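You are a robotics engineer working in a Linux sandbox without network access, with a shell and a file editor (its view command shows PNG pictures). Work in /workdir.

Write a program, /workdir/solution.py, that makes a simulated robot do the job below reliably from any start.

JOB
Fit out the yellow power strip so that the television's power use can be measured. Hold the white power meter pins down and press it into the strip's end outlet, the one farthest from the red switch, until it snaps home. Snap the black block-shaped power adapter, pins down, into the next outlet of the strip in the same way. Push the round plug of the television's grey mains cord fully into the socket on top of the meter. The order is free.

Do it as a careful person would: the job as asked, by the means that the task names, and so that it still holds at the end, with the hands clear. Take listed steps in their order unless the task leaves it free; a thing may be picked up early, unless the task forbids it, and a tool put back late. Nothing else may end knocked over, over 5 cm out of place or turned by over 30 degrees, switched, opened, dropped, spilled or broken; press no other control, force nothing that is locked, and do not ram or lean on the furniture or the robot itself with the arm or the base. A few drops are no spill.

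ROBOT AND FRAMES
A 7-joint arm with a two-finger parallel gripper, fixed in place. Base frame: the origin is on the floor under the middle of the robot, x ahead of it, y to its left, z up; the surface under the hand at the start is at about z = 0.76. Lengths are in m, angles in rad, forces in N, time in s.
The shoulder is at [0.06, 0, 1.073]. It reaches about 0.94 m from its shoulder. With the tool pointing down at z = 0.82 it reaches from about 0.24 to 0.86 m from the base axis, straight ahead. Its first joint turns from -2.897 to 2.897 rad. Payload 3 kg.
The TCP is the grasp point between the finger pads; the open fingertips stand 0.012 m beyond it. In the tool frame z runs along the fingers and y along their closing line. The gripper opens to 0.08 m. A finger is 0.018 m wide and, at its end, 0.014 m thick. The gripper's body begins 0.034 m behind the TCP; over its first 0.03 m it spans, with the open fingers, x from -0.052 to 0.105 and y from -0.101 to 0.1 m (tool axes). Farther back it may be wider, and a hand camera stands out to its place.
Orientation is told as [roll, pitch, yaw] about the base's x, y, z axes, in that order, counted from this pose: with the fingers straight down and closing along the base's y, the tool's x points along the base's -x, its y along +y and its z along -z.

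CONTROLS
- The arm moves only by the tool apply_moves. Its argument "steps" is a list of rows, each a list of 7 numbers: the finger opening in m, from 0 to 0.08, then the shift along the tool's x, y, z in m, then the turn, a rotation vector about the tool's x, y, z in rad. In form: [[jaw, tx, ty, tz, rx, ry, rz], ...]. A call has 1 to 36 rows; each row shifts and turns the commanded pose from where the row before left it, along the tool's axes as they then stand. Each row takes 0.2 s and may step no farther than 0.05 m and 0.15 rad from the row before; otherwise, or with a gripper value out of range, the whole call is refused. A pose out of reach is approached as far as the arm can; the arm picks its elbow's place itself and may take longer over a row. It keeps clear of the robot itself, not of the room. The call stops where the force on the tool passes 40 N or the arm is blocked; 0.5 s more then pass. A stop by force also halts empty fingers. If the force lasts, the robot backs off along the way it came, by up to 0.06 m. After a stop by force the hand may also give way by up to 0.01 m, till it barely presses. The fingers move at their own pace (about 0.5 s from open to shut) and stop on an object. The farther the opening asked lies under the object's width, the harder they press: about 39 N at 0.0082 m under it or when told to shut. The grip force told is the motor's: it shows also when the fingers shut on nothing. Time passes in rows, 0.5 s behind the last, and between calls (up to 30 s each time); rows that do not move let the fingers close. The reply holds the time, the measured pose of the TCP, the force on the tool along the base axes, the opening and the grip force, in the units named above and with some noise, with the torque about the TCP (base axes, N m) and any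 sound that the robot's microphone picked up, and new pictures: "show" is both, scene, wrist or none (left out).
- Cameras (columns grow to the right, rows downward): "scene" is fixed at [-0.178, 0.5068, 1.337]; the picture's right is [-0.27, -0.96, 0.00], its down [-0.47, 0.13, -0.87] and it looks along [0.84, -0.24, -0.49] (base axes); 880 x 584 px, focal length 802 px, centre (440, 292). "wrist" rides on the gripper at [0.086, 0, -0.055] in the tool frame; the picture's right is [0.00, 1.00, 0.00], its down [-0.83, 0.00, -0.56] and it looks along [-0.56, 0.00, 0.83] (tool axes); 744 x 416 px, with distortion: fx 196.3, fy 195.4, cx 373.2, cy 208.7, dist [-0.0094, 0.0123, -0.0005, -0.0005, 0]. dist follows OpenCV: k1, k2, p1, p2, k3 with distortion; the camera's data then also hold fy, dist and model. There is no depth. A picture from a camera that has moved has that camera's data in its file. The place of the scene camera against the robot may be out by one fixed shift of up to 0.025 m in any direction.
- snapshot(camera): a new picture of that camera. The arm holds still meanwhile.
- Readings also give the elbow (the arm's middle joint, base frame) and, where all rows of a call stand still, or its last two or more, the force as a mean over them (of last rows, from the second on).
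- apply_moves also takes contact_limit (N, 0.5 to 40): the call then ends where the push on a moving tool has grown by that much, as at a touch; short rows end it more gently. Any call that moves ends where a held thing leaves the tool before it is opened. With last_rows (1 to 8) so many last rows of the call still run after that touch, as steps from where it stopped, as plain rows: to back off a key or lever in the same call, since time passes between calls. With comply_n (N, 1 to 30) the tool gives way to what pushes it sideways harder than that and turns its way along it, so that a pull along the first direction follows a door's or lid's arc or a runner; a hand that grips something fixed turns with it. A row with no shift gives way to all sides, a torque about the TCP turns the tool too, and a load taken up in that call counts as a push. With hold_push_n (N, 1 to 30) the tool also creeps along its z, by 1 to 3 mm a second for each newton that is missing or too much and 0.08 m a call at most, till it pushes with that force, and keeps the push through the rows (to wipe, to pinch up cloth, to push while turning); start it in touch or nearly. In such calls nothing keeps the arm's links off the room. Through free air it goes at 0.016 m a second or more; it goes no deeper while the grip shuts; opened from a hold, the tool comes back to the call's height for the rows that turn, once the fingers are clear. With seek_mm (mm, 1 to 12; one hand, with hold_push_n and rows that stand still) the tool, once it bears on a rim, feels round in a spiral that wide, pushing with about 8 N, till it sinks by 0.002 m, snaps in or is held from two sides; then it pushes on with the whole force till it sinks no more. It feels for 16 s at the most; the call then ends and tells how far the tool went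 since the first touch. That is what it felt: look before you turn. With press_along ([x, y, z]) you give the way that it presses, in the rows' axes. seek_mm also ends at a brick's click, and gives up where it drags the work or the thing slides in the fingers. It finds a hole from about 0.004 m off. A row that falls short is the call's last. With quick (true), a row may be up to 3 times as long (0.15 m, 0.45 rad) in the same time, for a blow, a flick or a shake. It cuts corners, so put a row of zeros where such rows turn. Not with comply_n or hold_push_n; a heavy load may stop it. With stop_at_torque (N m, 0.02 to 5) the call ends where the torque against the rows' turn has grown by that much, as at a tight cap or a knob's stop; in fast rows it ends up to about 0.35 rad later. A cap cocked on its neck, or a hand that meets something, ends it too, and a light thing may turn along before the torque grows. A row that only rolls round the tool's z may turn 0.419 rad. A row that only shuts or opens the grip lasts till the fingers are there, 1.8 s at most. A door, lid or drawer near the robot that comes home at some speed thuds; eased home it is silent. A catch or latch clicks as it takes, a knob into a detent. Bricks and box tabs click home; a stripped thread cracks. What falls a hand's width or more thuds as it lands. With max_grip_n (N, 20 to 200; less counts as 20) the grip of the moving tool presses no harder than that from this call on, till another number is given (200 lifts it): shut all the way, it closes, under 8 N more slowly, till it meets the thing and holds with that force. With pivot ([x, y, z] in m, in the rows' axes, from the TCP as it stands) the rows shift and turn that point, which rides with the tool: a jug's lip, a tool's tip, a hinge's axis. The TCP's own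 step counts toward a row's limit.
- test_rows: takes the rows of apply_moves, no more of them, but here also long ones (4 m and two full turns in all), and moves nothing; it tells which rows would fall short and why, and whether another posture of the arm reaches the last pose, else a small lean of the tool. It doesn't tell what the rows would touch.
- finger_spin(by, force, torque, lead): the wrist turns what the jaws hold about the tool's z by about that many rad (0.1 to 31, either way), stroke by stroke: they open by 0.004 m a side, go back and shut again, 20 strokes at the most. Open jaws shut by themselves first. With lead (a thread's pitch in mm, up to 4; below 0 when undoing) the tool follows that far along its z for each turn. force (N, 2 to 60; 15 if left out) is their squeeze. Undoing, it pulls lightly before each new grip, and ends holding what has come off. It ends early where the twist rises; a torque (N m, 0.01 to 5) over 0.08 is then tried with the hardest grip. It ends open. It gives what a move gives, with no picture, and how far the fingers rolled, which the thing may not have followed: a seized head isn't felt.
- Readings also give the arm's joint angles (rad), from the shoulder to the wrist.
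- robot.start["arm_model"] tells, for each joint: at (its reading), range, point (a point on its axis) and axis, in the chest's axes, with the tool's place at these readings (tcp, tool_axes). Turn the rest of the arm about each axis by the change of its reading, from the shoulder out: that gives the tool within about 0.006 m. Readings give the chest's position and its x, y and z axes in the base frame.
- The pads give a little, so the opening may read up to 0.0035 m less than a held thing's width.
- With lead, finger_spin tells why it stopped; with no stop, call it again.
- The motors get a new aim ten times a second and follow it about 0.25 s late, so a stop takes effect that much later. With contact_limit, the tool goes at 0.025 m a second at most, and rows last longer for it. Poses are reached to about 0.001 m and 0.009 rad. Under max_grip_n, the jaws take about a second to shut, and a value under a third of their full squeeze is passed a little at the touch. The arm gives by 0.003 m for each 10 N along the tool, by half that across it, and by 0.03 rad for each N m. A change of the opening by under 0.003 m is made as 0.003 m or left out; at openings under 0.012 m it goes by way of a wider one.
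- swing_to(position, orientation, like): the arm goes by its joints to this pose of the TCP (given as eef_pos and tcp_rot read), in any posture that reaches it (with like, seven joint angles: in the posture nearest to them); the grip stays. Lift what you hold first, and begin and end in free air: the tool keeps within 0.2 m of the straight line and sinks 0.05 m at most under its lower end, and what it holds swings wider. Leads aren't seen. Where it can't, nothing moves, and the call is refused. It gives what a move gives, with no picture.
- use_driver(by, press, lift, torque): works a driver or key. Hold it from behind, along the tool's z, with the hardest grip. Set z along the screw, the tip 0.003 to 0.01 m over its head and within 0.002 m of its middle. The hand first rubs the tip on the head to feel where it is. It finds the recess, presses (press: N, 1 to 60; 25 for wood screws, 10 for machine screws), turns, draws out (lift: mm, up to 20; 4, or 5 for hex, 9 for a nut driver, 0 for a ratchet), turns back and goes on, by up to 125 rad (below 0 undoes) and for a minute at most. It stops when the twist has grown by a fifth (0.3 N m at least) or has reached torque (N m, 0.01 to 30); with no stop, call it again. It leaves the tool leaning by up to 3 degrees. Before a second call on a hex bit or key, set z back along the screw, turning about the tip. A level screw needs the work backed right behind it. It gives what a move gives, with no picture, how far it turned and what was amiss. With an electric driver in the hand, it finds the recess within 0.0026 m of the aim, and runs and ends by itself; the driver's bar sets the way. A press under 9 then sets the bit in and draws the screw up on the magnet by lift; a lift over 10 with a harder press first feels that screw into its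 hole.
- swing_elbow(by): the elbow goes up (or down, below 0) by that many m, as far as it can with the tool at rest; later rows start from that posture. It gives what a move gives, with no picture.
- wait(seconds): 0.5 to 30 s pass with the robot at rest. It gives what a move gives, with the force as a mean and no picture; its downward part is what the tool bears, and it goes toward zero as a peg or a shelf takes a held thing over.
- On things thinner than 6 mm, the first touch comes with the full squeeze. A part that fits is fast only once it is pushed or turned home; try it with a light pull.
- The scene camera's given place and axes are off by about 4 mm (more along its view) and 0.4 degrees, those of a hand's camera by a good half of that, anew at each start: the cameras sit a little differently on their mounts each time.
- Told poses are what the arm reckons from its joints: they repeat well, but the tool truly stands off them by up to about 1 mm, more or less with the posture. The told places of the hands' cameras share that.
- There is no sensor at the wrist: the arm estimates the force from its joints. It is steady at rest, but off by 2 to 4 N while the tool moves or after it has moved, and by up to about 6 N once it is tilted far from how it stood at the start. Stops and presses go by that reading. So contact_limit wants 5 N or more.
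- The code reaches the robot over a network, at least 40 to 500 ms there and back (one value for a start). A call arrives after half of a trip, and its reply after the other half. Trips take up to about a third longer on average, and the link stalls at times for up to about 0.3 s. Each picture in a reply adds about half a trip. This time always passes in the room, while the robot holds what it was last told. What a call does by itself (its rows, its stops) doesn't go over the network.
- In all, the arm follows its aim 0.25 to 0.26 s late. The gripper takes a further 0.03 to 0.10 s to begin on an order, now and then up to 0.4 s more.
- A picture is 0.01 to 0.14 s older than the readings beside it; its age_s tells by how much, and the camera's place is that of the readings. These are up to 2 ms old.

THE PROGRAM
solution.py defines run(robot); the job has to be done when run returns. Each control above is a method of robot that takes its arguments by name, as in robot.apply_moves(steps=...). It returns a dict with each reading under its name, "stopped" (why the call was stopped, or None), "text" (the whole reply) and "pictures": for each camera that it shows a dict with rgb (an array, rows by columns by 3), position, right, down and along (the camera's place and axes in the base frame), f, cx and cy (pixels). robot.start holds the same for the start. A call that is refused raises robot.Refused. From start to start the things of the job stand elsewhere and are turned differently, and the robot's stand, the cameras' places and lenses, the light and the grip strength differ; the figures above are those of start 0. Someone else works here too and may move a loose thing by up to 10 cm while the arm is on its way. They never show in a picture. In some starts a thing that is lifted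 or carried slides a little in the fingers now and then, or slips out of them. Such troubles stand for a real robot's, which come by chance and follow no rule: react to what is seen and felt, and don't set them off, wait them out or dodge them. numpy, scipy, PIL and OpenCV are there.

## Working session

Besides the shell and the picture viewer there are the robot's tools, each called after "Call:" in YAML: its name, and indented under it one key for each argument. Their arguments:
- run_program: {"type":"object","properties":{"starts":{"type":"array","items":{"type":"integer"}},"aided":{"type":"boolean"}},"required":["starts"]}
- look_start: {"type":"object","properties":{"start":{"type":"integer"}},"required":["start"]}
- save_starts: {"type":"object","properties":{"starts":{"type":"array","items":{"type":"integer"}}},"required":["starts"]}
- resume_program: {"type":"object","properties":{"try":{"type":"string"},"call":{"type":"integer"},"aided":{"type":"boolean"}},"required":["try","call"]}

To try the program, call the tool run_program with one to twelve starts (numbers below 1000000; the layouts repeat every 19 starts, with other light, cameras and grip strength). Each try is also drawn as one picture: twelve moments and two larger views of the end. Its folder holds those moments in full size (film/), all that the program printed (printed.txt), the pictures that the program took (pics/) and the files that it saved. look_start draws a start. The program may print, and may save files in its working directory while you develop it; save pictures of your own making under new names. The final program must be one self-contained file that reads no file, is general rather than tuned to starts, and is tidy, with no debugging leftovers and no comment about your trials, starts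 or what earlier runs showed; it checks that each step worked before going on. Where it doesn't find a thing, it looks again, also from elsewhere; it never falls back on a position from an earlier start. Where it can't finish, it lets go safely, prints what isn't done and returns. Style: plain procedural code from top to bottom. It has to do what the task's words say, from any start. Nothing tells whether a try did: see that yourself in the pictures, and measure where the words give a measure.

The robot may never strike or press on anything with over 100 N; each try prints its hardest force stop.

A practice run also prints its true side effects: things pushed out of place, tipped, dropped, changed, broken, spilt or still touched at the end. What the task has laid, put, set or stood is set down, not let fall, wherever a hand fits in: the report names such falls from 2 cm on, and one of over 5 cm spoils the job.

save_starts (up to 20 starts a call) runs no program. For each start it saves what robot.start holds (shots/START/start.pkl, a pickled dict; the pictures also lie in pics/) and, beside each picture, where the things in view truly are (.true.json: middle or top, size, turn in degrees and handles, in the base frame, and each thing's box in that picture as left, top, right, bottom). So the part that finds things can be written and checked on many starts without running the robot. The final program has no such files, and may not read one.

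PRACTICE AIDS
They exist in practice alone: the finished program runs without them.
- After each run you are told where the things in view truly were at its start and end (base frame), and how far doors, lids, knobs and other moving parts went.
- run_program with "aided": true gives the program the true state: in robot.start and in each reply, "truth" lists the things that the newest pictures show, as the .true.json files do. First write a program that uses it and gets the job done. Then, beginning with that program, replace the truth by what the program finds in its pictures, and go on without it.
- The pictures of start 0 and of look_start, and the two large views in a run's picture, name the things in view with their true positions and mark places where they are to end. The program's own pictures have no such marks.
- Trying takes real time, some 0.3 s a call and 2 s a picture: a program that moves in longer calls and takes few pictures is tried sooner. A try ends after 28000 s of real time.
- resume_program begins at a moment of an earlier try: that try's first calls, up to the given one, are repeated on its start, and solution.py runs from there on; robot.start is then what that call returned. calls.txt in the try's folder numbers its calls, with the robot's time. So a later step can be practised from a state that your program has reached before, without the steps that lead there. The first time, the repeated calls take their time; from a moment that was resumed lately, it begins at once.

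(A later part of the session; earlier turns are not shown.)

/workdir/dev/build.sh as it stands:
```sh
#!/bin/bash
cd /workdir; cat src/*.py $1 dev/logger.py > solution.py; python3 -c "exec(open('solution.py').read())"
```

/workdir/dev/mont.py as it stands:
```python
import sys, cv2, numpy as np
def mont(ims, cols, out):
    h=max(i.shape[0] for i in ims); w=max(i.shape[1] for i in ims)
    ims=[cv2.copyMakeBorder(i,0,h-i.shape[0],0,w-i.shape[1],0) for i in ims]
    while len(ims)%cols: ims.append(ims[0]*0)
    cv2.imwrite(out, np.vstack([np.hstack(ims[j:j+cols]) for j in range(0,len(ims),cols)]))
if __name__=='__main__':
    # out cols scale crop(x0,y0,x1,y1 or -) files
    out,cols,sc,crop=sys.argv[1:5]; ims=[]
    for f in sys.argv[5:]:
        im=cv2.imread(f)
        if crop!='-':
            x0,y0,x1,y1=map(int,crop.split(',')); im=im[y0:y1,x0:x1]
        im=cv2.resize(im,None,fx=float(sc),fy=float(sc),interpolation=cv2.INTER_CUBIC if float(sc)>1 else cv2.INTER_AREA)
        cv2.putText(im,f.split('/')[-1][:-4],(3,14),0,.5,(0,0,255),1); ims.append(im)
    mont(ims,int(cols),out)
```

```bash
cd /workdir; cat src/g_insert.py src/h_main.py; cat dev/logger.py dev/replay.py dev/d5.py dev/pr.sh dev/ed.py; ls runs
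```

```text
# ---------------------------------------------------------------- plugging in

def height_over(socket):
    """How far the held thing's face stands over the socket's plate."""
    return (inv(socket) @ hand() @ state.load.held)[2, 3]


def downward():
    """The direction of the held thing's pins, in the tool's axes."""
    return -state.load.held[:3, 2]


def lower(distance, limit):
    """Go along the pins until the push has grown by the limit."""
    count = int(distance / 0.002) + 1
    send([np.r_[downward() * distance / count, 0, 0, 0]] * count, contact_limit=limit)


def ease_off():
    """Take the push off the held thing without drawing it out."""
    for _ in range(4):
        rest(1)
        push = -np.dot(state.reply["force"], hand()[:3, :3] @ downward())
        if push < 7:
            return
        send([np.r_[-downward() * push * 0.0003, 0, 0, 0]])


def press_home(socket):
    """Push on a thing whose pins are in the slots; tell whether it snapped."""
    state.sounds = ""
    for limit in (32, 35, 38):
        lower(max(height_over(socket), 0) + 0.016, limit)
        rest(2)
        print("press", limit, state.sounds, round(height_over(socket) * 1000, 1), state.reply["force"])
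        ease_off()
        if "snap" in state.sounds:
            return True
        check_held()
    return False


def feel_in(socket):
    """Lower the held thing onto the socket and feel for the slots; tell whether the pins went in."""
    carry(socket @ shift(z=PIN_LENGTH + 0.004), within=0.0006, stride=0.01)
    lower(0.011, 6)
    print("touch", round(height_over(socket) * 1000, 1))
    if height_over(socket) > PIN_LENGTH - 0.004:
        rest(3, hold_push_n=12, seek_mm=4, press_along=downward().tolist())
        print("seek", np.round(step_between(socket, hand() @ state.load.held) * [1e3, 1e3, 1e3, 57.3, 57.3, 57.3], 1), str(state.reply["stopped"])[17:60])
    check_held()
    return height_over(socket) < PIN_LENGTH - 0.004


def approach(socket):
    """Carry the held thing to just over the socket, checking on the way how it is held; give the socket's pose."""
    load, thing = state.load, state.load.thing
    over = shift(z=PIN_LENGTH + 0.012)
    if thing is PLUG:
        transport(socket @ shift(*(-0.024 * inv(load.held)[:2, 0])) @ over)
        seen = measure_sockets([look()], socket, [np.eye(4)])
        if seen is None:
            raise Trouble("the meter's socket is no longer where it was")
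    else:
        transport(socket @ shift(0.01, 0.1 * np.sign((inv(socket) @ load.taken)[1, 3]), -PLATE_HEIGHT) @ over)
        measure_held(look())
        transport(socket @ over)
        seen = measure_sockets([look()], socket, [inv(thing.seat) @ outlet for outlet in SOCKETS[:3]])
    print("socket", seen is not None and np.round(step_between(socket, seen) * [1e3, 1e3, 1e3, 57.3, 57.3, 57.3], 1))
    return socket if seen is None else seen


def insert(socket):
    """Carry the held thing to the socket and get its pins into the slots; give the socket's pose."""
    load, socket = state.load, approach(socket)
    note(STRIP, socket @ inv(load.thing.seat))
    for twist in (0, 7, -14, 21, -28, 35, -42) if load.thing is PLUG else (0, 0, 0):
        measure_held(look())
        load.held = load.held @ turn("z", twist)
        carry(socket @ shift(z=PIN_LENGTH + 0.01))
        if feel_in(socket):
            return socket
        ease_off()
        carry(shift(z=0.012) @ hand() @ load.held)
    raise Trouble(f"the pins of the {load.thing.name} do not find the slots")


# ---------------------------------------------------------------- the job

def put_back():
    """After a mishap, set down whatever is still in the fingers and lift the hand clear."""
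    load = state.load
    if load is not None and state.reply["opening"] > 0.004:
        try:
            ease_off()
            if gap(hand() @ load.held, load.taken)[0] > 0.008:
                set_down(load.taken)
        except Trouble as trouble:
            print(f"While putting it back: {trouble}.")
        if state.reply["opening"] > 0.004:
            move(shift(z=-0.12) @ hand(), stride=0.005, contact_limit=5)
            let_go()
    state.load = None
    move(shift(z=0.08) @ hand(), stride=0.02, within=0.01)


def depth_in(socket, pose):
    """How far a thing's face stands over a socket that its pins are in; infinite if they are not."""
    offset = step_between(socket, pose)
    print("depth", np.round(offset * [1e3, 1e3, 1e3, 57.3, 57.3, 57.3], 1))
    entered = norm(offset[:2]) < 0.005 and offset[2] < PIN_LENGTH - 0.004 and tilt_of(pose) < 12
    return offset[2] if entered else np.inf


def choose_grip(thing, pose, socket):
    """The best grip that suits both where the thing lies and its socket, or None."""
    options = []
    for way, cost in islice(usable_grips(thing, pose, pressing_grips(thing)), 40):
        there = grip(upright(way.tool), way.width) if thing is PLUG else way
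        if np.isfinite(hand_crowding(socket @ there.tool, way.opening, thing)) and can_reach(socket @ there.tool):
            options.append((cost + wrist_turn(pose @ way.tool, socket @ there.tool) / 3, way))
    return min(options, key=lambda option: option[0])[1] if options else None


def is_seated(thing, tolerance):
    """Look whether a thing sits in its socket with no more than this gap."""
    socket = state.places[STRIP.name] @ thing.seat
    pose, share = fit(look_round(place(socket, thing.anchor)), thing, socket)
    print("seated", thing.name, round(share, 2))
    return share > 0.5 and depth_in(socket, pose) < tolerance


def advance(thing):
    """Take a thing from wherever it is a step on toward its socket; tell whether it is home."""
    state.views.clear()
    socket = find(STRIP) @ thing.seat
    pose = find(thing)
    depth = depth_in(socket, pose)
    if depth < 0.002:
        return True
    if thing is PLUG:
        pose = find_twist(pose) if np.isinf(depth) else socket @ shift(z=depth)
    way = choose_grip(thing, pose, socket)
    if way is None:
        if not (thing is METER and abs(pose[2, 1]) > 0.4 and pose[2, 2] > -0.3 and tip_up(pose)):
            turn_over(thing, pose, socket)
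        return False
    take(thing, pose, way)
    if np.isinf(depth):
        if thing is PLUG:
            straighten()
        socket = insert(socket)
    snapped = press_home(socket)
    if thing is PLUG:
        state.headroom = 0.25
    let_go()
    return is_seated(thing, 0.0035 if snapped else 0.002)


def plug_in(thing):
    """Get one thing home, starting afresh after each mishap."""
    for _ in range(6):
        try:
            if advance(thing):
                state.home.append(thing)
                note(STRIP, state.places[STRIP.name])
                return
        except Trouble as trouble:
            print(f"Starting afresh: {trouble}.")
            put_back()


def run(robot):
    begin(robot)
    for thing in (ADAPTER, METER, ADAPTER, METER, PLUG, PLUG):
        if thing not in state.home and (thing is not PLUG or METER in state.home):
            plug_in(thing)
    for thing in (ADAPTER, METER, PLUG):
        print(f"The {thing.name} is {'' if thing in state.home else 'NOT '}plugged in.")

# ---- development harness
import pickle as _pickle, time as _time, traceback as _tb
class _Log:
    def __init__(s, robot):
        s.r=robot; s.start=robot.start; s.Refused=robot.Refused; s.log=[('start',{},robot.start)]
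    def __getattr__(s,name):
        f=getattr(s.r,name)
        def call(**kw):
            r=f(**kw); who='<'.join(x.name for x in _tb.extract_stack()[-2:-8:-1] if x.name not in('send','rest','run','_run','<module>','<lambda>'))
            s.log.append((who,kw,r))
            if 'eef_pos' in r:
                opts={k:v for k,v in kw.items() if k not in('steps','position','orientation','like','press_along')}
                _calls.write('%d %s %s n%d | t%.0f p%s r%s F%s op%s q%s %s %s\n'%(len(s.log)-1,who,opts,len(kw.get('steps',[])),r['time_s'],r['eef_pos'],np.round(np.degrees(r['tcp_rot']),1),r['force'],r['opening'],np.round(r['joint angles'],2),r['stopped'] or '',r.get('heard','')))
                _calls.flush()
            return r
        return call
def _truth(name):
    for _,_,r in state.robot.log[::-1]:
        for x in r.get('truth') or []:
            if x['name']==name: return x
import builtins as _b
def print(*a):
    _calls.write('   ## '+' '.join(map(str,a))+'\n'); _calls.flush()
def _spy(name):
    f=globals()[name]
    def g(*a,**k):
        r=f(*a,**k); t=_truth('television plug'); l=state.load
        if t and (name=='find_twist' or l and l.thing is PLUG):
            p=r if name=='find_twist' else hand()@l.held
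            print('  truth plug: dyaw %.0f tilt %s/%.0f d'%(wrap(heading(p[:3,0])-t['yaw']),t.get('tilt'),tilt_of(p)),np.round((place(p,[0,0,.017])-t['centre'])*1e3))
        return r
    globals()[name]=g
_spy('find_twist'); _spy('measure_held')
_mh=measure_held
def measure_held(view):
    w,k,r=state.robot.log[-1]; l=state.load
    state.robot.log[-1]=('held '+w,dict(k,before=l.held.copy(),mount=state.mount.copy(),thing=l.thing.name,width=l.way.width),r)
    return _mh(view)
_run=run
def run(robot):
    global _calls
    np.set_printoptions(precision=4,suppress=True,linewidth=170)
    _calls=open('moves.txt','w'); L=_Log(robot)
    try: _run(L)
    except Exception:
        print(_tb.format_exc()); _b.print('CRASH',_tb.format_exc()[-300:])
    finally: _pickle.dump(L.log,open('log.pkl','wb'))
from lib import *
import cv2
class Stop(BaseException): pass
class Fake:
    class Refused(Exception): pass
    def __init__(s,L): s.L=L; s.i=0; s.start=L[0][2]
    def _n(s,**k):
        s.i+=1
        if s.i>=len(s.L): raise Stop
        return s.L[s.i][2]
    apply_moves=swing_to=_n
def replay(run,start,hook,upto,patch=''):
    """replay with the run's own solution; stop on entering function hook after call index upto; gives globals and args"""
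    d=glob.glob('/workdir/runs/%03d_start%d'%(run,start))[0]; src=open(d+'/solution.py').read().split('# ---- development harness')[0]
    G={'print':lambda *a:None}; exec(src,G); F=Fake(pickle.load(open(d+'/log.pkl','rb'))); f=G[hook]; box=[]
    def g(*a,**k):
        if F.i>=upto: box.append(a); raise Stop
        return f(*a,**k)
    G[hook]=g
    try: G['run'](F)
    except Stop: pass
    G[hook]=f; G['print']=print
    return G,box[0] if box else None,F
def run(robot):
    begin(robot); move(shift(z=0.08)@hand())
    find(STRIP); state.home.append(ADAPTER); note(STRIP,state.places[STRIP.name])
    plug_in(METER)
#!/bin/bash
# printed lines of a run, compact
for d in /workdir/runs/$1_start${2:-*}; do echo "=== $(basename $d)"; grep -h '##\|left the tool\|stopped in.*passed' $d/moves.txt | sed 's/   ## //; s/  */ /g; s/\[ /[/g; s/^\([0-9]* [a-z_<]*\).*\(stopped.\{40\}\).*/\1 \2/' | grep -v "${3:-^$}" | cut -c1-200; done
def sub(p,*pairs):
    p='/workdir/src/'+p; s=open(p).read()
    for a,b in pairs:
        if isinstance(a,tuple):
            i=s.index(a[0]); j=s.index(a[1],i) if a[1] else len(s); s=s[:i]+b+s[j:]
        else:
            assert a in s,a; s=s.replace(a,b)
    open(p,'w').write(s)
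002_start0
003_start0
004_start0
005_start0
007_start2
008_start2
009_start2
010_start2
011_start2
012_start0
012_start1
012_start3
013_start0
013_start1
013_start10
013_start17
013_start3
013_start5
014_start2
015_start2
016_start0
016_start1
016_start2
017_start0
017_start1
017_start2
018_start0
018_start1
018_start2
018_start3
019_start1
019_start2
020_start2
```

View /workdir/start0/pics/000_scene.png

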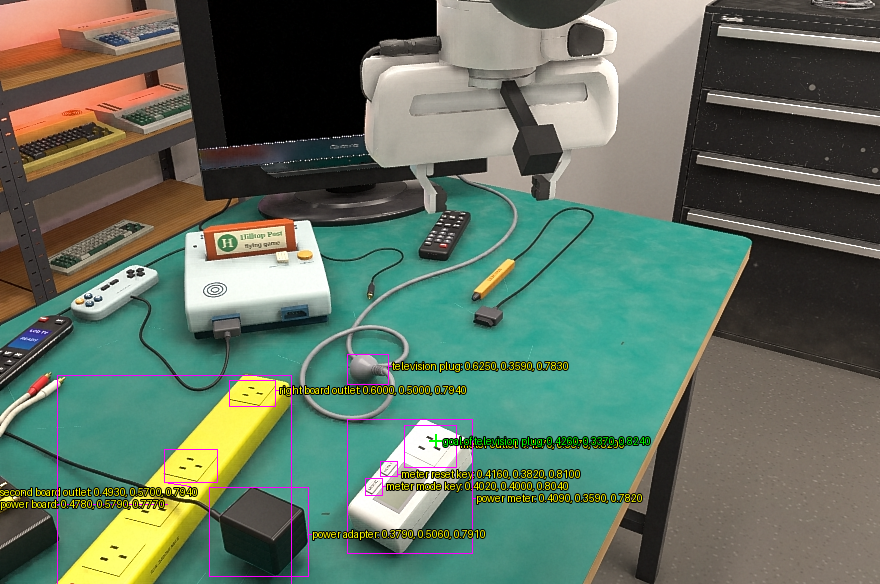

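```bash
cd /workdir; cat dev/wr.py dev/lib.py; ls runs/020_start2; dev/pr.sh 020 | head -60; ls runs/020_start2/film
```

```text
# wr.py run start cols scale idx... : wrist pictures by log index
from lib import *
import cv2
L=logs(int(sys.argv[1]))[int(sys.argv[2])]; ims=[]
for i in sys.argv[5:]:
    i=int(i)
    while 'wrist' not in L[i][2].get('pictures',{}): i+=1
    im=cv2.resize(L[i][2]['pictures']['wrist']['rgb'][...,::-1],None,fx=float(sys.argv[4]),fy=float(sys.argv[4]),interpolation=cv2.INTER_AREA); cv2.putText(im,str(i),(3,14),0,.5,(0,0,255)); ims.append(im)
mont(ims,int(sys.argv[3]),'/workdir/v/'+os.environ.get('O','a')+'.png')
import sys, pickle, glob, os, time
sys.path.insert(0,'/workdir/dev')
from mont import mont
import numpy as np
np.set_printoptions(precision=4, suppress=True, linewidth=170)
def source(): return ''.join(open(f).read() for f in sorted(glob.glob('/workdir/src/*.py')))
def load(run): return pickle.load(open(glob.glob('/workdir/runs/%03d_*/log.pkl'%run)[0],'rb'))
def logs(run):
    return {int(d.split('start')[1]):pickle.load(open(d+'/log.pkl','rb')) for d in sorted(glob.glob('/workdir/runs/%03d_*'%run)) if os.path.exists(d+'/log.pkl')}
def shots(L,tag=''): return [r for w,k,r in L if tag in w and 'wrist' in r.get('pictures',{})]
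def truth(L,name):
    for _,_,r in L:
        for x in r.get('truth') or []:
            if x['name']==name: return x
calls.txt
film
film.png
log.pkl
moves.txt
pics
printed.txt
solution.py
=== 020_start2
inspect power meter 0.86 [0.531 0.35 0.79 ] 90 -0.0
signs [1.5 -0.72 -0.86]
depth [-6.8 -232.1 -5. -89.8 9. -9.1]
tip up 90
unmoved 0.93 [0. 0. -0. 22. -4. -7.]
inspect power meter 0.88 [0.522 0.342 0.791] 90 0.0
signs [0.97 -0.6 -0.72]
depth [-13.1 -246.7 -4.6 -89.6 12.8 -12.9]
tip up 90
unmoved 0.93 [0. 1. -0. 26. -6. -9.]
inspect power meter 0.89 [0.513 0.334 0.791] 90 0.0
signs [3.36 -0.75 -0.83]
depth [-18.1 -258.8 -4.7 -88.9 16.1 -16.4]
tip up 90
unmoved 0.93 [0. 0. 0. 22. -9. -8.]
inspect power meter 0.86 [0.5 0.326 0.79 ] 91 -0.0
signs [4.18 -0.63 -0.78]
depth [-28.7 -275.6 -4.6 -88.7 21.7 -21.9]
turn over 623 91 -> 90 [0.5 0.326 0.77 ] lean 45
take power meter yaw 120.0 lean 45 theta 90 crowd 0
unmoved 0.88 [-1. -2. -0. 1. -1. -23.]
unmoved 0.88 [-2. -1. 0. 3. 2. -8.]
transport [0, 11, 11, 12, 12, 13, 13, 13, 14, 14, 14, 15, 15, 15, 15, 14, 14, 14, 14, 14, 14, 14, 14, 14, 14, 14, 14, 14, 14, 14, 15, 15, 15, 15]
inspect power meter 0.81 [0.492 0.315 0.822] 90 -0.002
signs [3.93 -0.35 -0.69]
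depth [-26.4 -252.5 -7.9 126.1 2.7 -126.5]
turn over 469 90 -> 90 [0.492 0.315 0.77 ] lean 0
take power meter yaw 59.0 lean 0 theta 90 crowd 0
unmoved 0.79 [-0. -0. 0. 2. 0. 42.]
unmoved 0.73 [1. -0. -0. 2. 1. -1.]
transport [-2, 11, 12, 12, 12, 12, 12, 12, 12, 12]
139 transport<set_down<turn_over<advance<plug_in stopped in row 9: the held thing left the tool;
Starting afresh: the power meter is not between the fingers.
inspect power meter 0.85 [0.493 0.315 0.821] 90 -0.002
signs [1.55 0.4 -0.67]
depth [-29. -239.5 -7.7 108.9 32.3 -108.4]
turn over 458 90 -> 90 [0.493 0.315 0.77 ] lean 0
take power meter yaw 180.0 lean 0 theta 90 crowd 0
unmoved 0.92 [-1. 0. -0. -2. -5. 4.]
unmoved 0.69 [-4. -0. -0. -7. 7. 4.]
transport [-1, 11, 22]
00_0s.png
01_22s.png
02_48s.png
03_71s.png
04_95s.png
05_127s.png
06_150s.png
07_191s.png
08_241s.png
09_304s.png
10_376s.png
11_453s.png
```

```bash
cd /workdir; dev/build.sh
```

```text
(no output)
```

Call:
run_program:
  starts: [2,3,4,5]
  aided: true

```text
start 2: the program ran to its end; ended at 673 s after 406 calls; force stops 0; side effects: none; picture: runs/021_start2/film.png
truly, at the start (base frame, m): second board outlet middle [0.564, 0.57, 0.794], turned -33.0 degrees; right board outlet middle [0.671, 0.5, 0.794], turned -33.0 degrees; television plug middle [0.629, 0.297, 0.793], turned -51.0 degrees; meter outlet middle [0.498, 0.336, 0.82], turned -52.0 degrees; meter reset key middle [0.487, 0.381, 0.81], slid to -0.0 (shut 0.0, open 0.001); meter mode key middle [0.473, 0.4, 0.804], slid to -0.0 (shut 0.0, open 0.001); power meter middle [0.48, 0.359, 0.782], turned -52.0 degrees; power adapter middle [0.45, 0.506, 0.791], turned -45.0 degrees; power board switch middle [0.418, 0.664, 0.796], turned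 to 12.0 degrees (shut -12.0, open 12.0); power board middle [0.549, 0.579, 0.777], turned -33.0 degrees
truly, at the end (base frame, m): television plug middle [0.676, 0.501, 0.858], turned -33.0 degrees; meter outlet middle [0.675, 0.499, 0.838], turned -33.0 degrees; meter reset key middle [0.649, 0.539, 0.84], slid to -0.0 (shut 0.0, open 0.001); meter mode key middle [0.629, 0.552, 0.84], slid to -0.0 (shut 0.0, open 0.001); power meter middle [0.644, 0.519, 0.809], turned -33.0 degrees; power adapter middle [0.563, 0.568, 0.811], turned -33.0 degrees; gamepad plug middle [0.826, 0.521, 0.791], turned -91.0 degrees; power board middle [0.55, 0.58, 0.777], turned -33.0 degrees; gamepad cord middle [0.843, 0.595, 0.767]; console power switch middle [0.933, 0.434, 0.832], slid to 0.012 (shut 0.0, open 0.012); game cartridge middle [0.972, 0.474, 0.828], turned -91.0 degrees; phono plug middle [0.789, 0.736, 0.765], turned -37.0 degrees; adapter cord middle [0.854, 0.703, 0.771]; sixteen-bit game console middle [0.962, 0.474, 0.794], turned -91.0 degrees; phono plug middle [0.802, 0.75, 0.765], turned -27.0 degrees; phono plug middle [0.92, 0.312, 0.765], turned 164.0 degrees
truly, parts that move: meter reset key slides from 0 (shut) to 1 (open) mm: -0 at the start, -0 to -0 on the way, -0 at the end; meter mode key slides from 0 (shut) to 1 (open) mm: -0 at the start, -0 to -0 on the way, -0 at the end; power board switch turns from -12 (shut) to 12 (open) degrees: 12 at the start, 12 to 12 on the way, 12 at the end; console power switch slides from 0 (shut) to 12 (open) mm: 12 at the start, 12 to 12 on the way, 12 at the end; console reset button slides from 0 (shut) to 3 (open) mm: -0 at the start, -0 to -0 on the way, -0 at the end; universal remote mute key slides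 from 0 (shut) to 1 (open) mm: -0 at the start, -0 to -0 on the way, -0 at the end; universal remote louder key slides from 0 (shut) to 1 (open) mm: -0 at the start, -0 to -0 on the way, -0 at the end

start 3: the program ran to its end; ended at 407 s after 226 calls; force stops 0; side effects: none; picture: runs/021_start3/film.png
truly, at the start (base frame, m): second board outlet middle [0.493, 0.57, 0.794], turned -33.0 degrees; right board outlet middle [0.6, 0.5, 0.794], turned -33.0 degrees; television plug middle [0.774, 0.25, 0.793], turned 108.0 degrees; meter outlet middle [0.427, 0.337, 0.82], turned -52.0 degrees; meter reset key middle [0.416, 0.382, 0.81], slid to -0.0 (shut 0.0, open 0.001); power meter middle [0.409, 0.359, 0.782], turned -52.0 degrees; meter mode key middle [0.402, 0.4, 0.804], slid to -0.0 (shut 0.0, open 0.001); power adapter middle [0.379, 0.506, 0.791], turned -45.0 degrees
truly, at the end (base frame, m): television plug middle [0.602, 0.5, 0.858], turned -33.0 degrees; meter outlet middle [0.602, 0.498, 0.838], turned -33.0 degrees; meter reset key middle [0.576, 0.538, 0.84], slid to -0.0 (shut 0.0, open 0.001); meter mode key middle [0.556, 0.551, 0.84], slid to -0.0 (shut 0.0, open 0.001); power meter middle [0.571, 0.518, 0.809], turned -33.0 degrees; power adapter middle [0.49, 0.567, 0.811], turned -33.0 degrees; gamepad plug middle [0.756, 0.521, 0.791], turned -91.0 degrees; power board middle [0.478, 0.579, 0.777], turned -33.0 degrees; gamepad cord middle [0.772, 0.595, 0.767]; game cartridge middle [0.901, 0.474, 0.828], turned -91.0 degrees; phono plug middle [0.718, 0.736, 0.765], turned -37.0 degrees; adapter cord middle [0.783, 0.703, 0.771]; sixteen-bit game console middle [0.891, 0.474, 0.794], turned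 -91.0 degrees; phono plug middle [0.731, 0.75, 0.765], turned -27.0 degrees; phono plug middle [0.849, 0.312, 0.765], turned 164.0 degrees; universal remote right key middle [0.767, 0.786, 0.779], slid to -0.0 (shut 0.0, open 0.001)
truly, parts that move: meter reset key slides from 0 (shut) to 1 (open) mm: -0 at the start, -0 to -0 on the way, -0 at the end; meter mode key slides from 0 (shut) to 1 (open) mm: -0 at the start, -0 to -0 on the way, -0 at the end; power board switch turns from -12 (shut) to 12 (open) degrees: 12 at the start, 12 to 12 on the way, 12 at the end; console power switch slides from 0 (shut) to 12 (open) mm: 12 at the start, 12 to 12 on the way, 12 at the end; console reset button slides from 0 (shut) to 3 (open) mm: -0 at the start, -0 to -0 on the way, -0 at the end; universal remote mute key slides from 0 (shut) to 1 (open) mm: -0 at the start, -0 to -0 on the way, -0 at the end; television remote power key slides from 0 (shut) to 1 (open) mm: -0 at the start, -0 to -0 on the way, -0 at the end; television remote source key slides from 0 (shut) to 1 (open) mm: -0 at the start, -0 to -0 on the way, -0 at the end

start 4: the program ran to its end; ended at 558 s after 298 calls; force stops 0; side effects: none; picture: runs/021_start4/film.png
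truly, at the start (base frame, m): second board outlet middle [0.564, 0.57, 0.794], turned -33.0 degrees; right board outlet middle [0.671, 0.5, 0.794], turned -33.0 degrees; television plug middle [0.636, 0.24, 0.784], turned -172.0 degrees; meter outlet middle [0.498, 0.336, 0.82], turned -52.0 degrees; meter reset key middle [0.487, 0.381, 0.81], slid to -0.0 (shut 0.0, open 0.001); meter mode key middle [0.473, 0.4, 0.804], slid to -0.0 (shut 0.0, open 0.001); power meter middle [0.48, 0.359, 0.782], turned -52.0 degrees; power adapter middle [0.45, 0.506, 0.791], turned -45.0 degrees; power board middle [0.549, 0.579, 0.777], turned -33.0 degrees; power board switch middle [0.418, 0.664, 0.796], turned to 12.0 degrees (shut -12.0, open 12.0)
truly, at the end (base frame, m): television plug middle [0.676, 0.499, 0.858], turned -33.0 degrees; meter outlet middle [0.675, 0.498, 0.838], turned -33.0 degrees; meter reset key middle [0.65, 0.538, 0.84], slid to -0.0 (shut 0.0, open 0.001); meter mode key middle [0.63, 0.551, 0.84], slid to -0.0 (shut 0.0, open 0.001); power meter middle [0.644, 0.518, 0.809], turned -33.0 degrees; power adapter middle [0.563, 0.567, 0.811], turned -33.0 degrees; gamepad plug middle [0.826, 0.521, 0.791], turned -91.0 degrees; power board middle [0.551, 0.579, 0.777], turned -33.0 degrees; gamepad cord middle [0.843, 0.595, 0.767]; console power switch middle [0.933, 0.434, 0.832], slid to 0.012 (shut 0.0, open 0.012); game cartridge middle [0.972, 0.474, 0.828], turned -91.0 degrees; phono plug middle [0.789, 0.736, 0.765], turned -37.0 degrees; adapter cord middle [0.854, 0.702, 0.771]; sixteen-bit game console middle [0.962, 0.474, 0.794], turned -91.0 degrees; phono plug middle [0.802, 0.75, 0.765], turned -27.0 degrees; phono plug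 middle [0.92, 0.312, 0.765], turned 164.0 degrees
truly, parts that move: meter reset key slides from 0 (shut) to 1 (open) mm: -0 at the start, -0 to -0 on the way, -0 at the end; meter mode key slides from 0 (shut) to 1 (open) mm: -0 at the start, -0 to -0 on the way, -0 at the end; power board switch turns from -12 (shut) to 12 (open) degrees: 12 at the start, 12 to 12 on the way, 12 at the end; console power switch slides from 0 (shut) to 12 (open) mm: 12 at the start, 12 to 12 on the way, 12 at the end; console reset button slides from 0 (shut) to 3 (open) mm: -0 at the start, -0 to -0 on the way, -0 at the end; universal remote mute key slides from 0 (shut) to 1 (open) mm: -0 at the start, -0 to -0 on the way, -0 at the end; universal remote louder key slides from 0 (shut) to 1 (open) mm: -0 at the start, -0 to -0 on the way, -0 at the end; television remote power key slides from 0 (shut) to 1 (open) mm: -0 at the start, -0 to -0 on the way, -0 at the end

start 5: the program ran to its end; ended at 894 s after 491 calls; force stops 0; side effects: none; picture: runs/021_start5/film.png
truly, at the start (base frame, m): second board outlet middle [0.528, 0.605, 0.794], turned -33.0 degrees; right board outlet middle [0.636, 0.536, 0.794], turned -33.0 degrees; television plug middle [0.695, 0.335, 0.794], turned 168.0 degrees; meter outlet middle [0.462, 0.372, 0.82], turned -52.0 degrees; power meter middle [0.445, 0.394, 0.782], turned -52.0 degrees; meter reset key middle [0.452, 0.417, 0.81], slid to -0.0 (shut 0.0, open 0.001); meter mode key middle [0.437, 0.435, 0.804], slid to -0.0 (shut 0.0, open 0.001); light pen plug middle [0.767, 0.203, 0.767], turned 45.0 degrees
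truly, at the end (base frame, m): television plug middle [0.64, 0.535, 0.857], turned -33.0 degrees; meter outlet middle [0.639, 0.534, 0.838], turned -33.0 degrees; meter reset key middle [0.614, 0.574, 0.84], slid to -0.0 (shut 0.0, open 0.001); meter mode key middle [0.594, 0.587, 0.84], slid to -0.0 (shut 0.0, open 0.001); power meter middle [0.608, 0.554, 0.809], turned -33.0 degrees; power adapter middle [0.527, 0.603, 0.811], turned -33.0 degrees; gamepad plug middle [0.791, 0.556, 0.791], turned -91.0 degrees; power board middle [0.515, 0.615, 0.777], turned -33.0 degrees; gamepad cord middle [0.808, 0.63, 0.767]; game cartridge middle [0.936, 0.509, 0.828], turned -91.0 degrees; phono plug middle [0.754, 0.771, 0.765], turned -37.0 degrees; adapter cord middle [0.819, 0.738, 0.771]; sixteen-bit game console middle [0.926, 0.509, 0.794], turned -91.0 degrees; phono plug middle [0.767, 0.785, 0.765], turned -27.0 degrees; phono plug middle [0.884, 0.347, 0.765], turned 164.0 degrees; universal remote right key middle [0.803, 0.821, 0.779], slid to -0.0 (shut 0.0, open 0.001)
truly, parts that move: meter reset key slides from 0 (shut) to 1 (open) mm: -0 at the start, -0 to -0 on the way, -0 at the end; meter mode key slides from 0 (shut) to 1 (open) mm: -0 at the start, -0 to -0 on the way, -0 at the end; power board switch turns from -12 (shut) to 12 (open) degrees: 12 at the start, 12 to 12 on the way, 12 at the end; console power switch slides from 0 (shut) to 12 (open) mm: 12 at the start, 12 to 12 on the way, 12 at the end; console reset button slides from 0 (shut) to 3 (open) mm: -0 at the start, -0 to -0 on the way, -0 at the end; television remote power key slides from 0 (shut) to 1 (open) mm: -0 at the start, -0 to -0 on the way, -0 at the end; television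 remote one key slides from 0 (shut) to 1 (open) mm: -0 at the start, -0 to -0 on the way, -0 at the end; television remote two key slides from 0 (shut) to 1 (open) mm: -0 at the start, -0 to -0 on the way, -0 at the end
```

```bash
cd /workdir; dev/pr.sh 021 '*' 'signs\|unmoved\|side view\|transport \[\|depth' | cut -c1-150
```

```text
=== 021_start2
inspect adapter 0.83 [0.451 0.507 0.799] 1 -0.0
take adapter yaw 45.0 lean 1 theta 0 crowd 0
held 0.95 [-0.8 0.2 1.1 -0. 0.2 0. ]
socket [-0. -0.1 0. 0. 0. 0. ]
held 0.92 [0.1 -0.1 -1.1 0. -1.1 -0.3]
touch 16.0
seek [0.3 -2. 5.6 0.4 -0.4 -0.3] it sank and bears again, or is held from t
press 32 snap 0.1 [-5.3, -8.5, 25.4]
seated adapter 0.82
inspect power meter 1.0 [0.479 0.36 0.792] 165 -0.002
take power meter yaw 128.0 lean 15 theta 0 crowd 0
held 0.82 [4.9 0.1 -9.8 -0.7 -9.7 2. ]
99 transport<approach<insert<advance<plug_in stopped in row 5: the held thing left the tool;
Starting afresh: the power meter is not between the fingers.
inspect power meter 0.92 [0.618 0.456 0.795] 35 -0.005
tip up 35
inspect power meter 0.91 [0.591 0.409 0.795] 47 -0.0
inspect power meter 0.95 [0.59 0.409 0.795] 47 0.0
tip up 47
Starting afresh: the fingers met something while tipping the meter.
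inspect power meter 0.95 [0.602 0.438 0.791] 15 -0.002
take power meter yaw 144.0 lean 15 theta 0 crowd 2
held 0.96 [-1.1 0.7 0.2 0. 0.7 0.5]
socket False
held 0.96 [0.2 -0.2 -0.2 0.1 0. 0.1]
touch 9.2
press 32 snap 0.5 [-6.0, -8.0, 22.9]
seated power meter 0.92
inspect television plug 0.94 [0.63 0.297 0.786] 0 -0.0
twist 0.62 2.85 2.08 yaw -57
 truth plug: dyaw -6 tilt 0/1 d [1. 0. -0.]
take television plug yaw 133.0 lean 1 theta 0 crowd 0
Starting afresh: the meter's socket is no longer where it was.
inspect television plug 0.93 [0.63 0.297 0.785] 1 -0.0
twist 0.74 4.26 2.35 yaw -33
 truth plug: dyaw 0 tilt 0/1 d [0. -0. -0.]
take television plug yaw 147.0 lean 1 theta 0 crowd 0
Starting afresh: the meter's socket is no longer where it was.
inspect television plug 0.89 [0.631 0.298 0.786] 1 -0.0
twist 0.69 4.03 2.4 yaw -25
 truth plug: dyaw 7 tilt 1/1 d [1. 0. 0.]
take television plug yaw 125.0 lean 1 theta 0 crowd 1
socket [-0.1 -0.1 0. 0. 0. -0.2]
held 0.59 [0. -0. 0.4 -0.1 -1.6 -0.3]
 truth plug: dyaw 7 tilt 1/2 d [0. -0. 1.]
touch 17.9
seek [1.1 1.2 7.6 -1.2 0.6 1.2] it sank and bears again, or is held from t
press 32 snap 2.2 [-6.1, -6.1, 27.5]
seated television plug 0.84
The adapter is plugged in.
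The power meter is plugged in.
The television plug is plugged in.
=== 021_start3
inspect adapter 0.87 [0.379 0.507 0.8 ] 1 -0.0
take adapter yaw 45.0 lean 1 theta 0 crowd 0
held 0.98 [0.5 -0.7 0.7 -0.4 0.6 0.1]
socket [-0.1 -0.3 0. 0. 0. -0. ]
held 1.0 [-0.6 0.2 -0.9 0.1 -2.1 -0.2]
touch 15.9
seek [0.3 -2. 5.4 0.6 -0.3 -0.1] it sank and bears again, or is held from t
press 32 snap 0.4 [1.7, 4.0, -0.3]
seated adapter 0.76
inspect power meter 1.0 [0.409 0.361 0.793] 165 -0.002
take power meter yaw 128.0 lean 15 theta 0 crowd 0
held 0.97 [-0.5 0.5 -0.5 -0. 1. -0. ]
socket False
held 0.97 [-0.4 0. -0. 0. 0.1 -0.1]
touch 16.7
seek [0.6 -1.7 2.3 0.1 -0.8 -0.1] it sank and bears again, or is held from t
press 32 snap 0.8 [-8.7, -8.1, 25.8]
seated power meter 0.93
inspect television plug 0.8 [0.775 0.25 0.787] 0 0.0
twist 0.65 2.31 1.59 yaw 113
 truth plug: dyaw 4 tilt 0/0 d [1. 0. 1.]
take television plug yaw 113.0 lean 0 theta 0 crowd 1
socket [0.7 -0. 0. 0. 0. 0.1]
held 0.84 [0.5 -0.1 -4.6 0.8 -6.4 -0.8]
 truth plug: dyaw 4 tilt 3/6 d [0. -0. 0.]
touch 16.8
seek [0. 0.1 15.9 0.2 -0.7 0.3] 
held 0.84 [-0.1 -0.1 0.3 0.1 -2.5 -0. ]
 truth plug: dyaw 3 tilt 1/2 d [1. 0. 0.]
touch 16.5
seek [0.1 0.6 16.1 0.8 -0.3 -0.1] 
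held 0.78 [-0. -0. 0.4 -0.1 -1.3 0.1]
 truth plug: dyaw 10 tilt 1/1 d [0. 0. 1.]
touch 16.4
seek [-2. 1.5 6. -1.1 -0. -1.6] it sank and bears again, or is held from t
press 32 snap 1.1 [-4.7, -4.0, 26.9]
seated television plug 0.83
The adapter is plugged in.
The power meter is plugged in.
The television plug is plugged in.
=== 021_start4
inspect adapter 0.86 [0.451 0.507 0.799] 1 -0.0
take adapter yaw 45.0 lean 1 theta 0 crowd 0
held 0.94 [-0.8 0.8 0.4 -0. 0.8 0.4]
socket [0.2 0. 0. 0. 0. -0. ]
held 0.93 [0.4 0.4 -0.2 0.1 -1.5 -0.4]
touch 16.2
seek [0.6 -2.3 5.8 0.4 -0.1 -0.2] it sank and bears again, or is held from t
press 32 snap 0.2 [-7.0, -8.2, 25.8]
seated adapter 0.8
inspect power meter 1.0 [0.48 0.36 0.793] 165 -0.002
take power meter yaw 128.0 lean 15 theta 0 crowd 0
held 0.97 [-0.3 0.8 -0.1 -0.3 0.6 0.3]
socket False
held 0.97 [-0.2 -0.3 0.5 0. 0.2 0.1]
touch 16.7
seek [0.9 0.6 2. -0. 0.6 -0.1] it sank and bears again, or is held from t
press 32 snap 0.8 [-11.0, -7.8, 29.9]
seated power meter 0.93
inspect television plug 0.9 [0.641 0.246 0.781] 64 0.0
twist 0.61 10.37 6.44 yaw -172
 truth plug: dyaw -1 tilt 62/63 d [1. -0. 0.]
take television plug yaw 47.0 lean 33 theta 30 crowd 0
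stand [-3.4, -1.5, 2.6] 0.6
held 0.85 [-0.7 -0. -2.5 -1.7 16.3 0.2]
 truth plug: dyaw 5 tilt 11/17 d [0. -1. -0.]
stand [-0.3, -0.4, 2.5] 0.4
held 0.87 [-0.1 -0. -0.5 0.1 12.4 0. ]
 truth plug: dyaw 6 tilt 7/13 d [1. -1. -0.]
stand [-1.2, 0.3, 4.1] 0.5
held 0.87 [0. -0. -0.1 1.1 8. 0.6]
 truth plug: dyaw 6 tilt 5/9 d [1. -1. -0.]
Starting afresh: the plug cannot be straightened in the fingers.
inspect television plug 0.84 [0.639 0.246 0.782] 58 0.002
twist 0.63 11.97 6.61 yaw -158
 truth plug: dyaw 3 tilt 57/59 d [1. 1. -0.]
take television plug yaw -111.0 lean 50 theta 10 crowd 8
stand [-3.6, -1.0, 3.0] 0.2
held 0.89 [0.1 -0. -0.2 0.5 -6.2 0.2]
 truth plug: dyaw 4 tilt 9/6 d [1. 0. -1.]
socket [0.6 -0.4 0. 0. 0. -0.1]
held 0.82 [-0. 0.1 0.8 -2.1 0.6 0.3]
 truth plug: dyaw 5 tilt 3/2 d [0. 0. -0.]
touch 17.3
seek [2.1 -0.3 7.6 1. 0.9 2.1] it sank and bears again, or is held from t
press 32 6.1 [-1.3, 4.1, 2.8]
press 35 4.8 [-7.5, -1.8, 30.0]
press 38 1.9 [-10.5, -3.1, 33.5]
seated television plug 0.82
The adapter is plugged in.
The power meter is plugged in.
The television plug is plugged in.
=== 021_start5
inspect adapter 0.86 [0.416 0.542 0.798] 0 -0.0
take adapter yaw 45.0 lean 0 theta 0 crowd 0
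held 1.0 [-1. 0.5 0.2 -0.2 0.2 0.1]
socket [-0.2 -0.1 0. 0. 0. 0. ]
held 0.98 [0.4 0. -0.6 0.1 -1.1 -0.3]
touch 16.1
seek [0.9 -2.3 5.9 0.9 0.4 -0.2] it sank and bears again, or is held from t
press 32 snap 0.7 [-5.9, -7.9, 24.2]
seated adapter 0.76
inspect power meter 0.99 [0.444 0.395 0.791] 15 -0.002
take power meter yaw 128.0 lean 15 theta 0 crowd 0
held 0.97 [-0.6 0.2 0.9 -0.1 1.4 0.2]
socket False
held 0.97 [-0.2 0.1 -0.2 0. 0.2 0. ]
touch 9.4
press 32 snap 1.0 [-4.1, -9.5, 26.3]
seated power meter 0.94
inspect television plug 0.82 [0.697 0.334 0.787] 13 -0.0
twist 0.34 1.15 1.03 yaw -99
Starting afresh: the plug's pins cannot be made out.
inspect television plug 0.84 [0.716 0.344 0.783] 47 0.001
twist 0.72 7.87 4.79 yaw -159
 truth plug: dyaw 6 tilt 47/48 d [1. -0. -1.]
take television plug yaw 19.0 lean 38 theta 10 crowd 6
Starting afresh: the television plug is no longer where it was.
inspect television plug 0.86 [0.716 0.344 0.783] 48 -0.001
twist 0.62 6.93 4.51 yaw -159
 truth plug: dyaw -2 tilt 47/48 d [-2. -11. -0.]
take television plug yaw 10.0 lean 38 theta 10 crowd 2
Starting afresh: the television plug is no longer where it was.
inspect television plug 0.78 [0.718 0.356 0.783] 47 -0.001
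twist 0.68 5.64 3.71 yaw -152
 truth plug: dyaw 5 tilt 47/48 d [1. -1. -1.]
take television plug yaw 26.0 lean 38 theta 10 crowd 0
Starting afresh: the television plug is no longer where it was.
inspect television plug 0.73 [0.718 0.356 0.783] 48 -0.001
twist 0.68 7.1 4.2 yaw -151
 truth plug: dyaw 6 tilt 47/48 d [1. -0. -1.]
take television plug yaw 18.0 lean 38 theta 10 crowd 3
Starting afresh: the television plug is no longer where it was.
inspect television plug 0.74 [0.718 0.356 0.783] 48 0.001
twist 0.69 6.02 4.21 yaw -146
 truth plug: dyaw 11 tilt 47/48 d [1. -1. -1.]
take television plug yaw 21.0 lean 38 theta 10 crowd 5
Starting afresh: the television plug is no longer where it was.
inspect television plug 0.75 [0.718 0.356 0.783] 48 -0.001
twist 0.69 6.43 4.34 yaw -151
 truth plug: dyaw 6 tilt 47/48 d [1. -1. -1.]
take television plug yaw 17.0 lean 38 theta 10 crowd 3
Starting afresh: the television plug is no longer where it was.
inspect television plug 0.76 [0.718 0.356 0.783] 47 -0.002
twist 0.69 6.75 4.08 yaw -153
 truth plug: dyaw 4 tilt 47/48 d [1. -1. -1.]
take television plug yaw -154.0 lean 48 theta 0 crowd 0
socket [0.3 -0.4 0. 0. 0. -0.6]
held 0.68 [-0. -0.1 0.1 0.2 0.4 -0.1]
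 truth plug: dyaw 1 tilt 0/1 d [1. -1. -1.]
touch 16.2
seek [0.2 0.5 5.7 0.8 -0.6 0.7] it sank and bears again, or is held from t
press 32 snap 0.3 [-1.8, -3.7, 26.8]
seated television plug 0.86
The adapter is plugged in.
The power meter is plugged in.
The television plug is plugged in.
```

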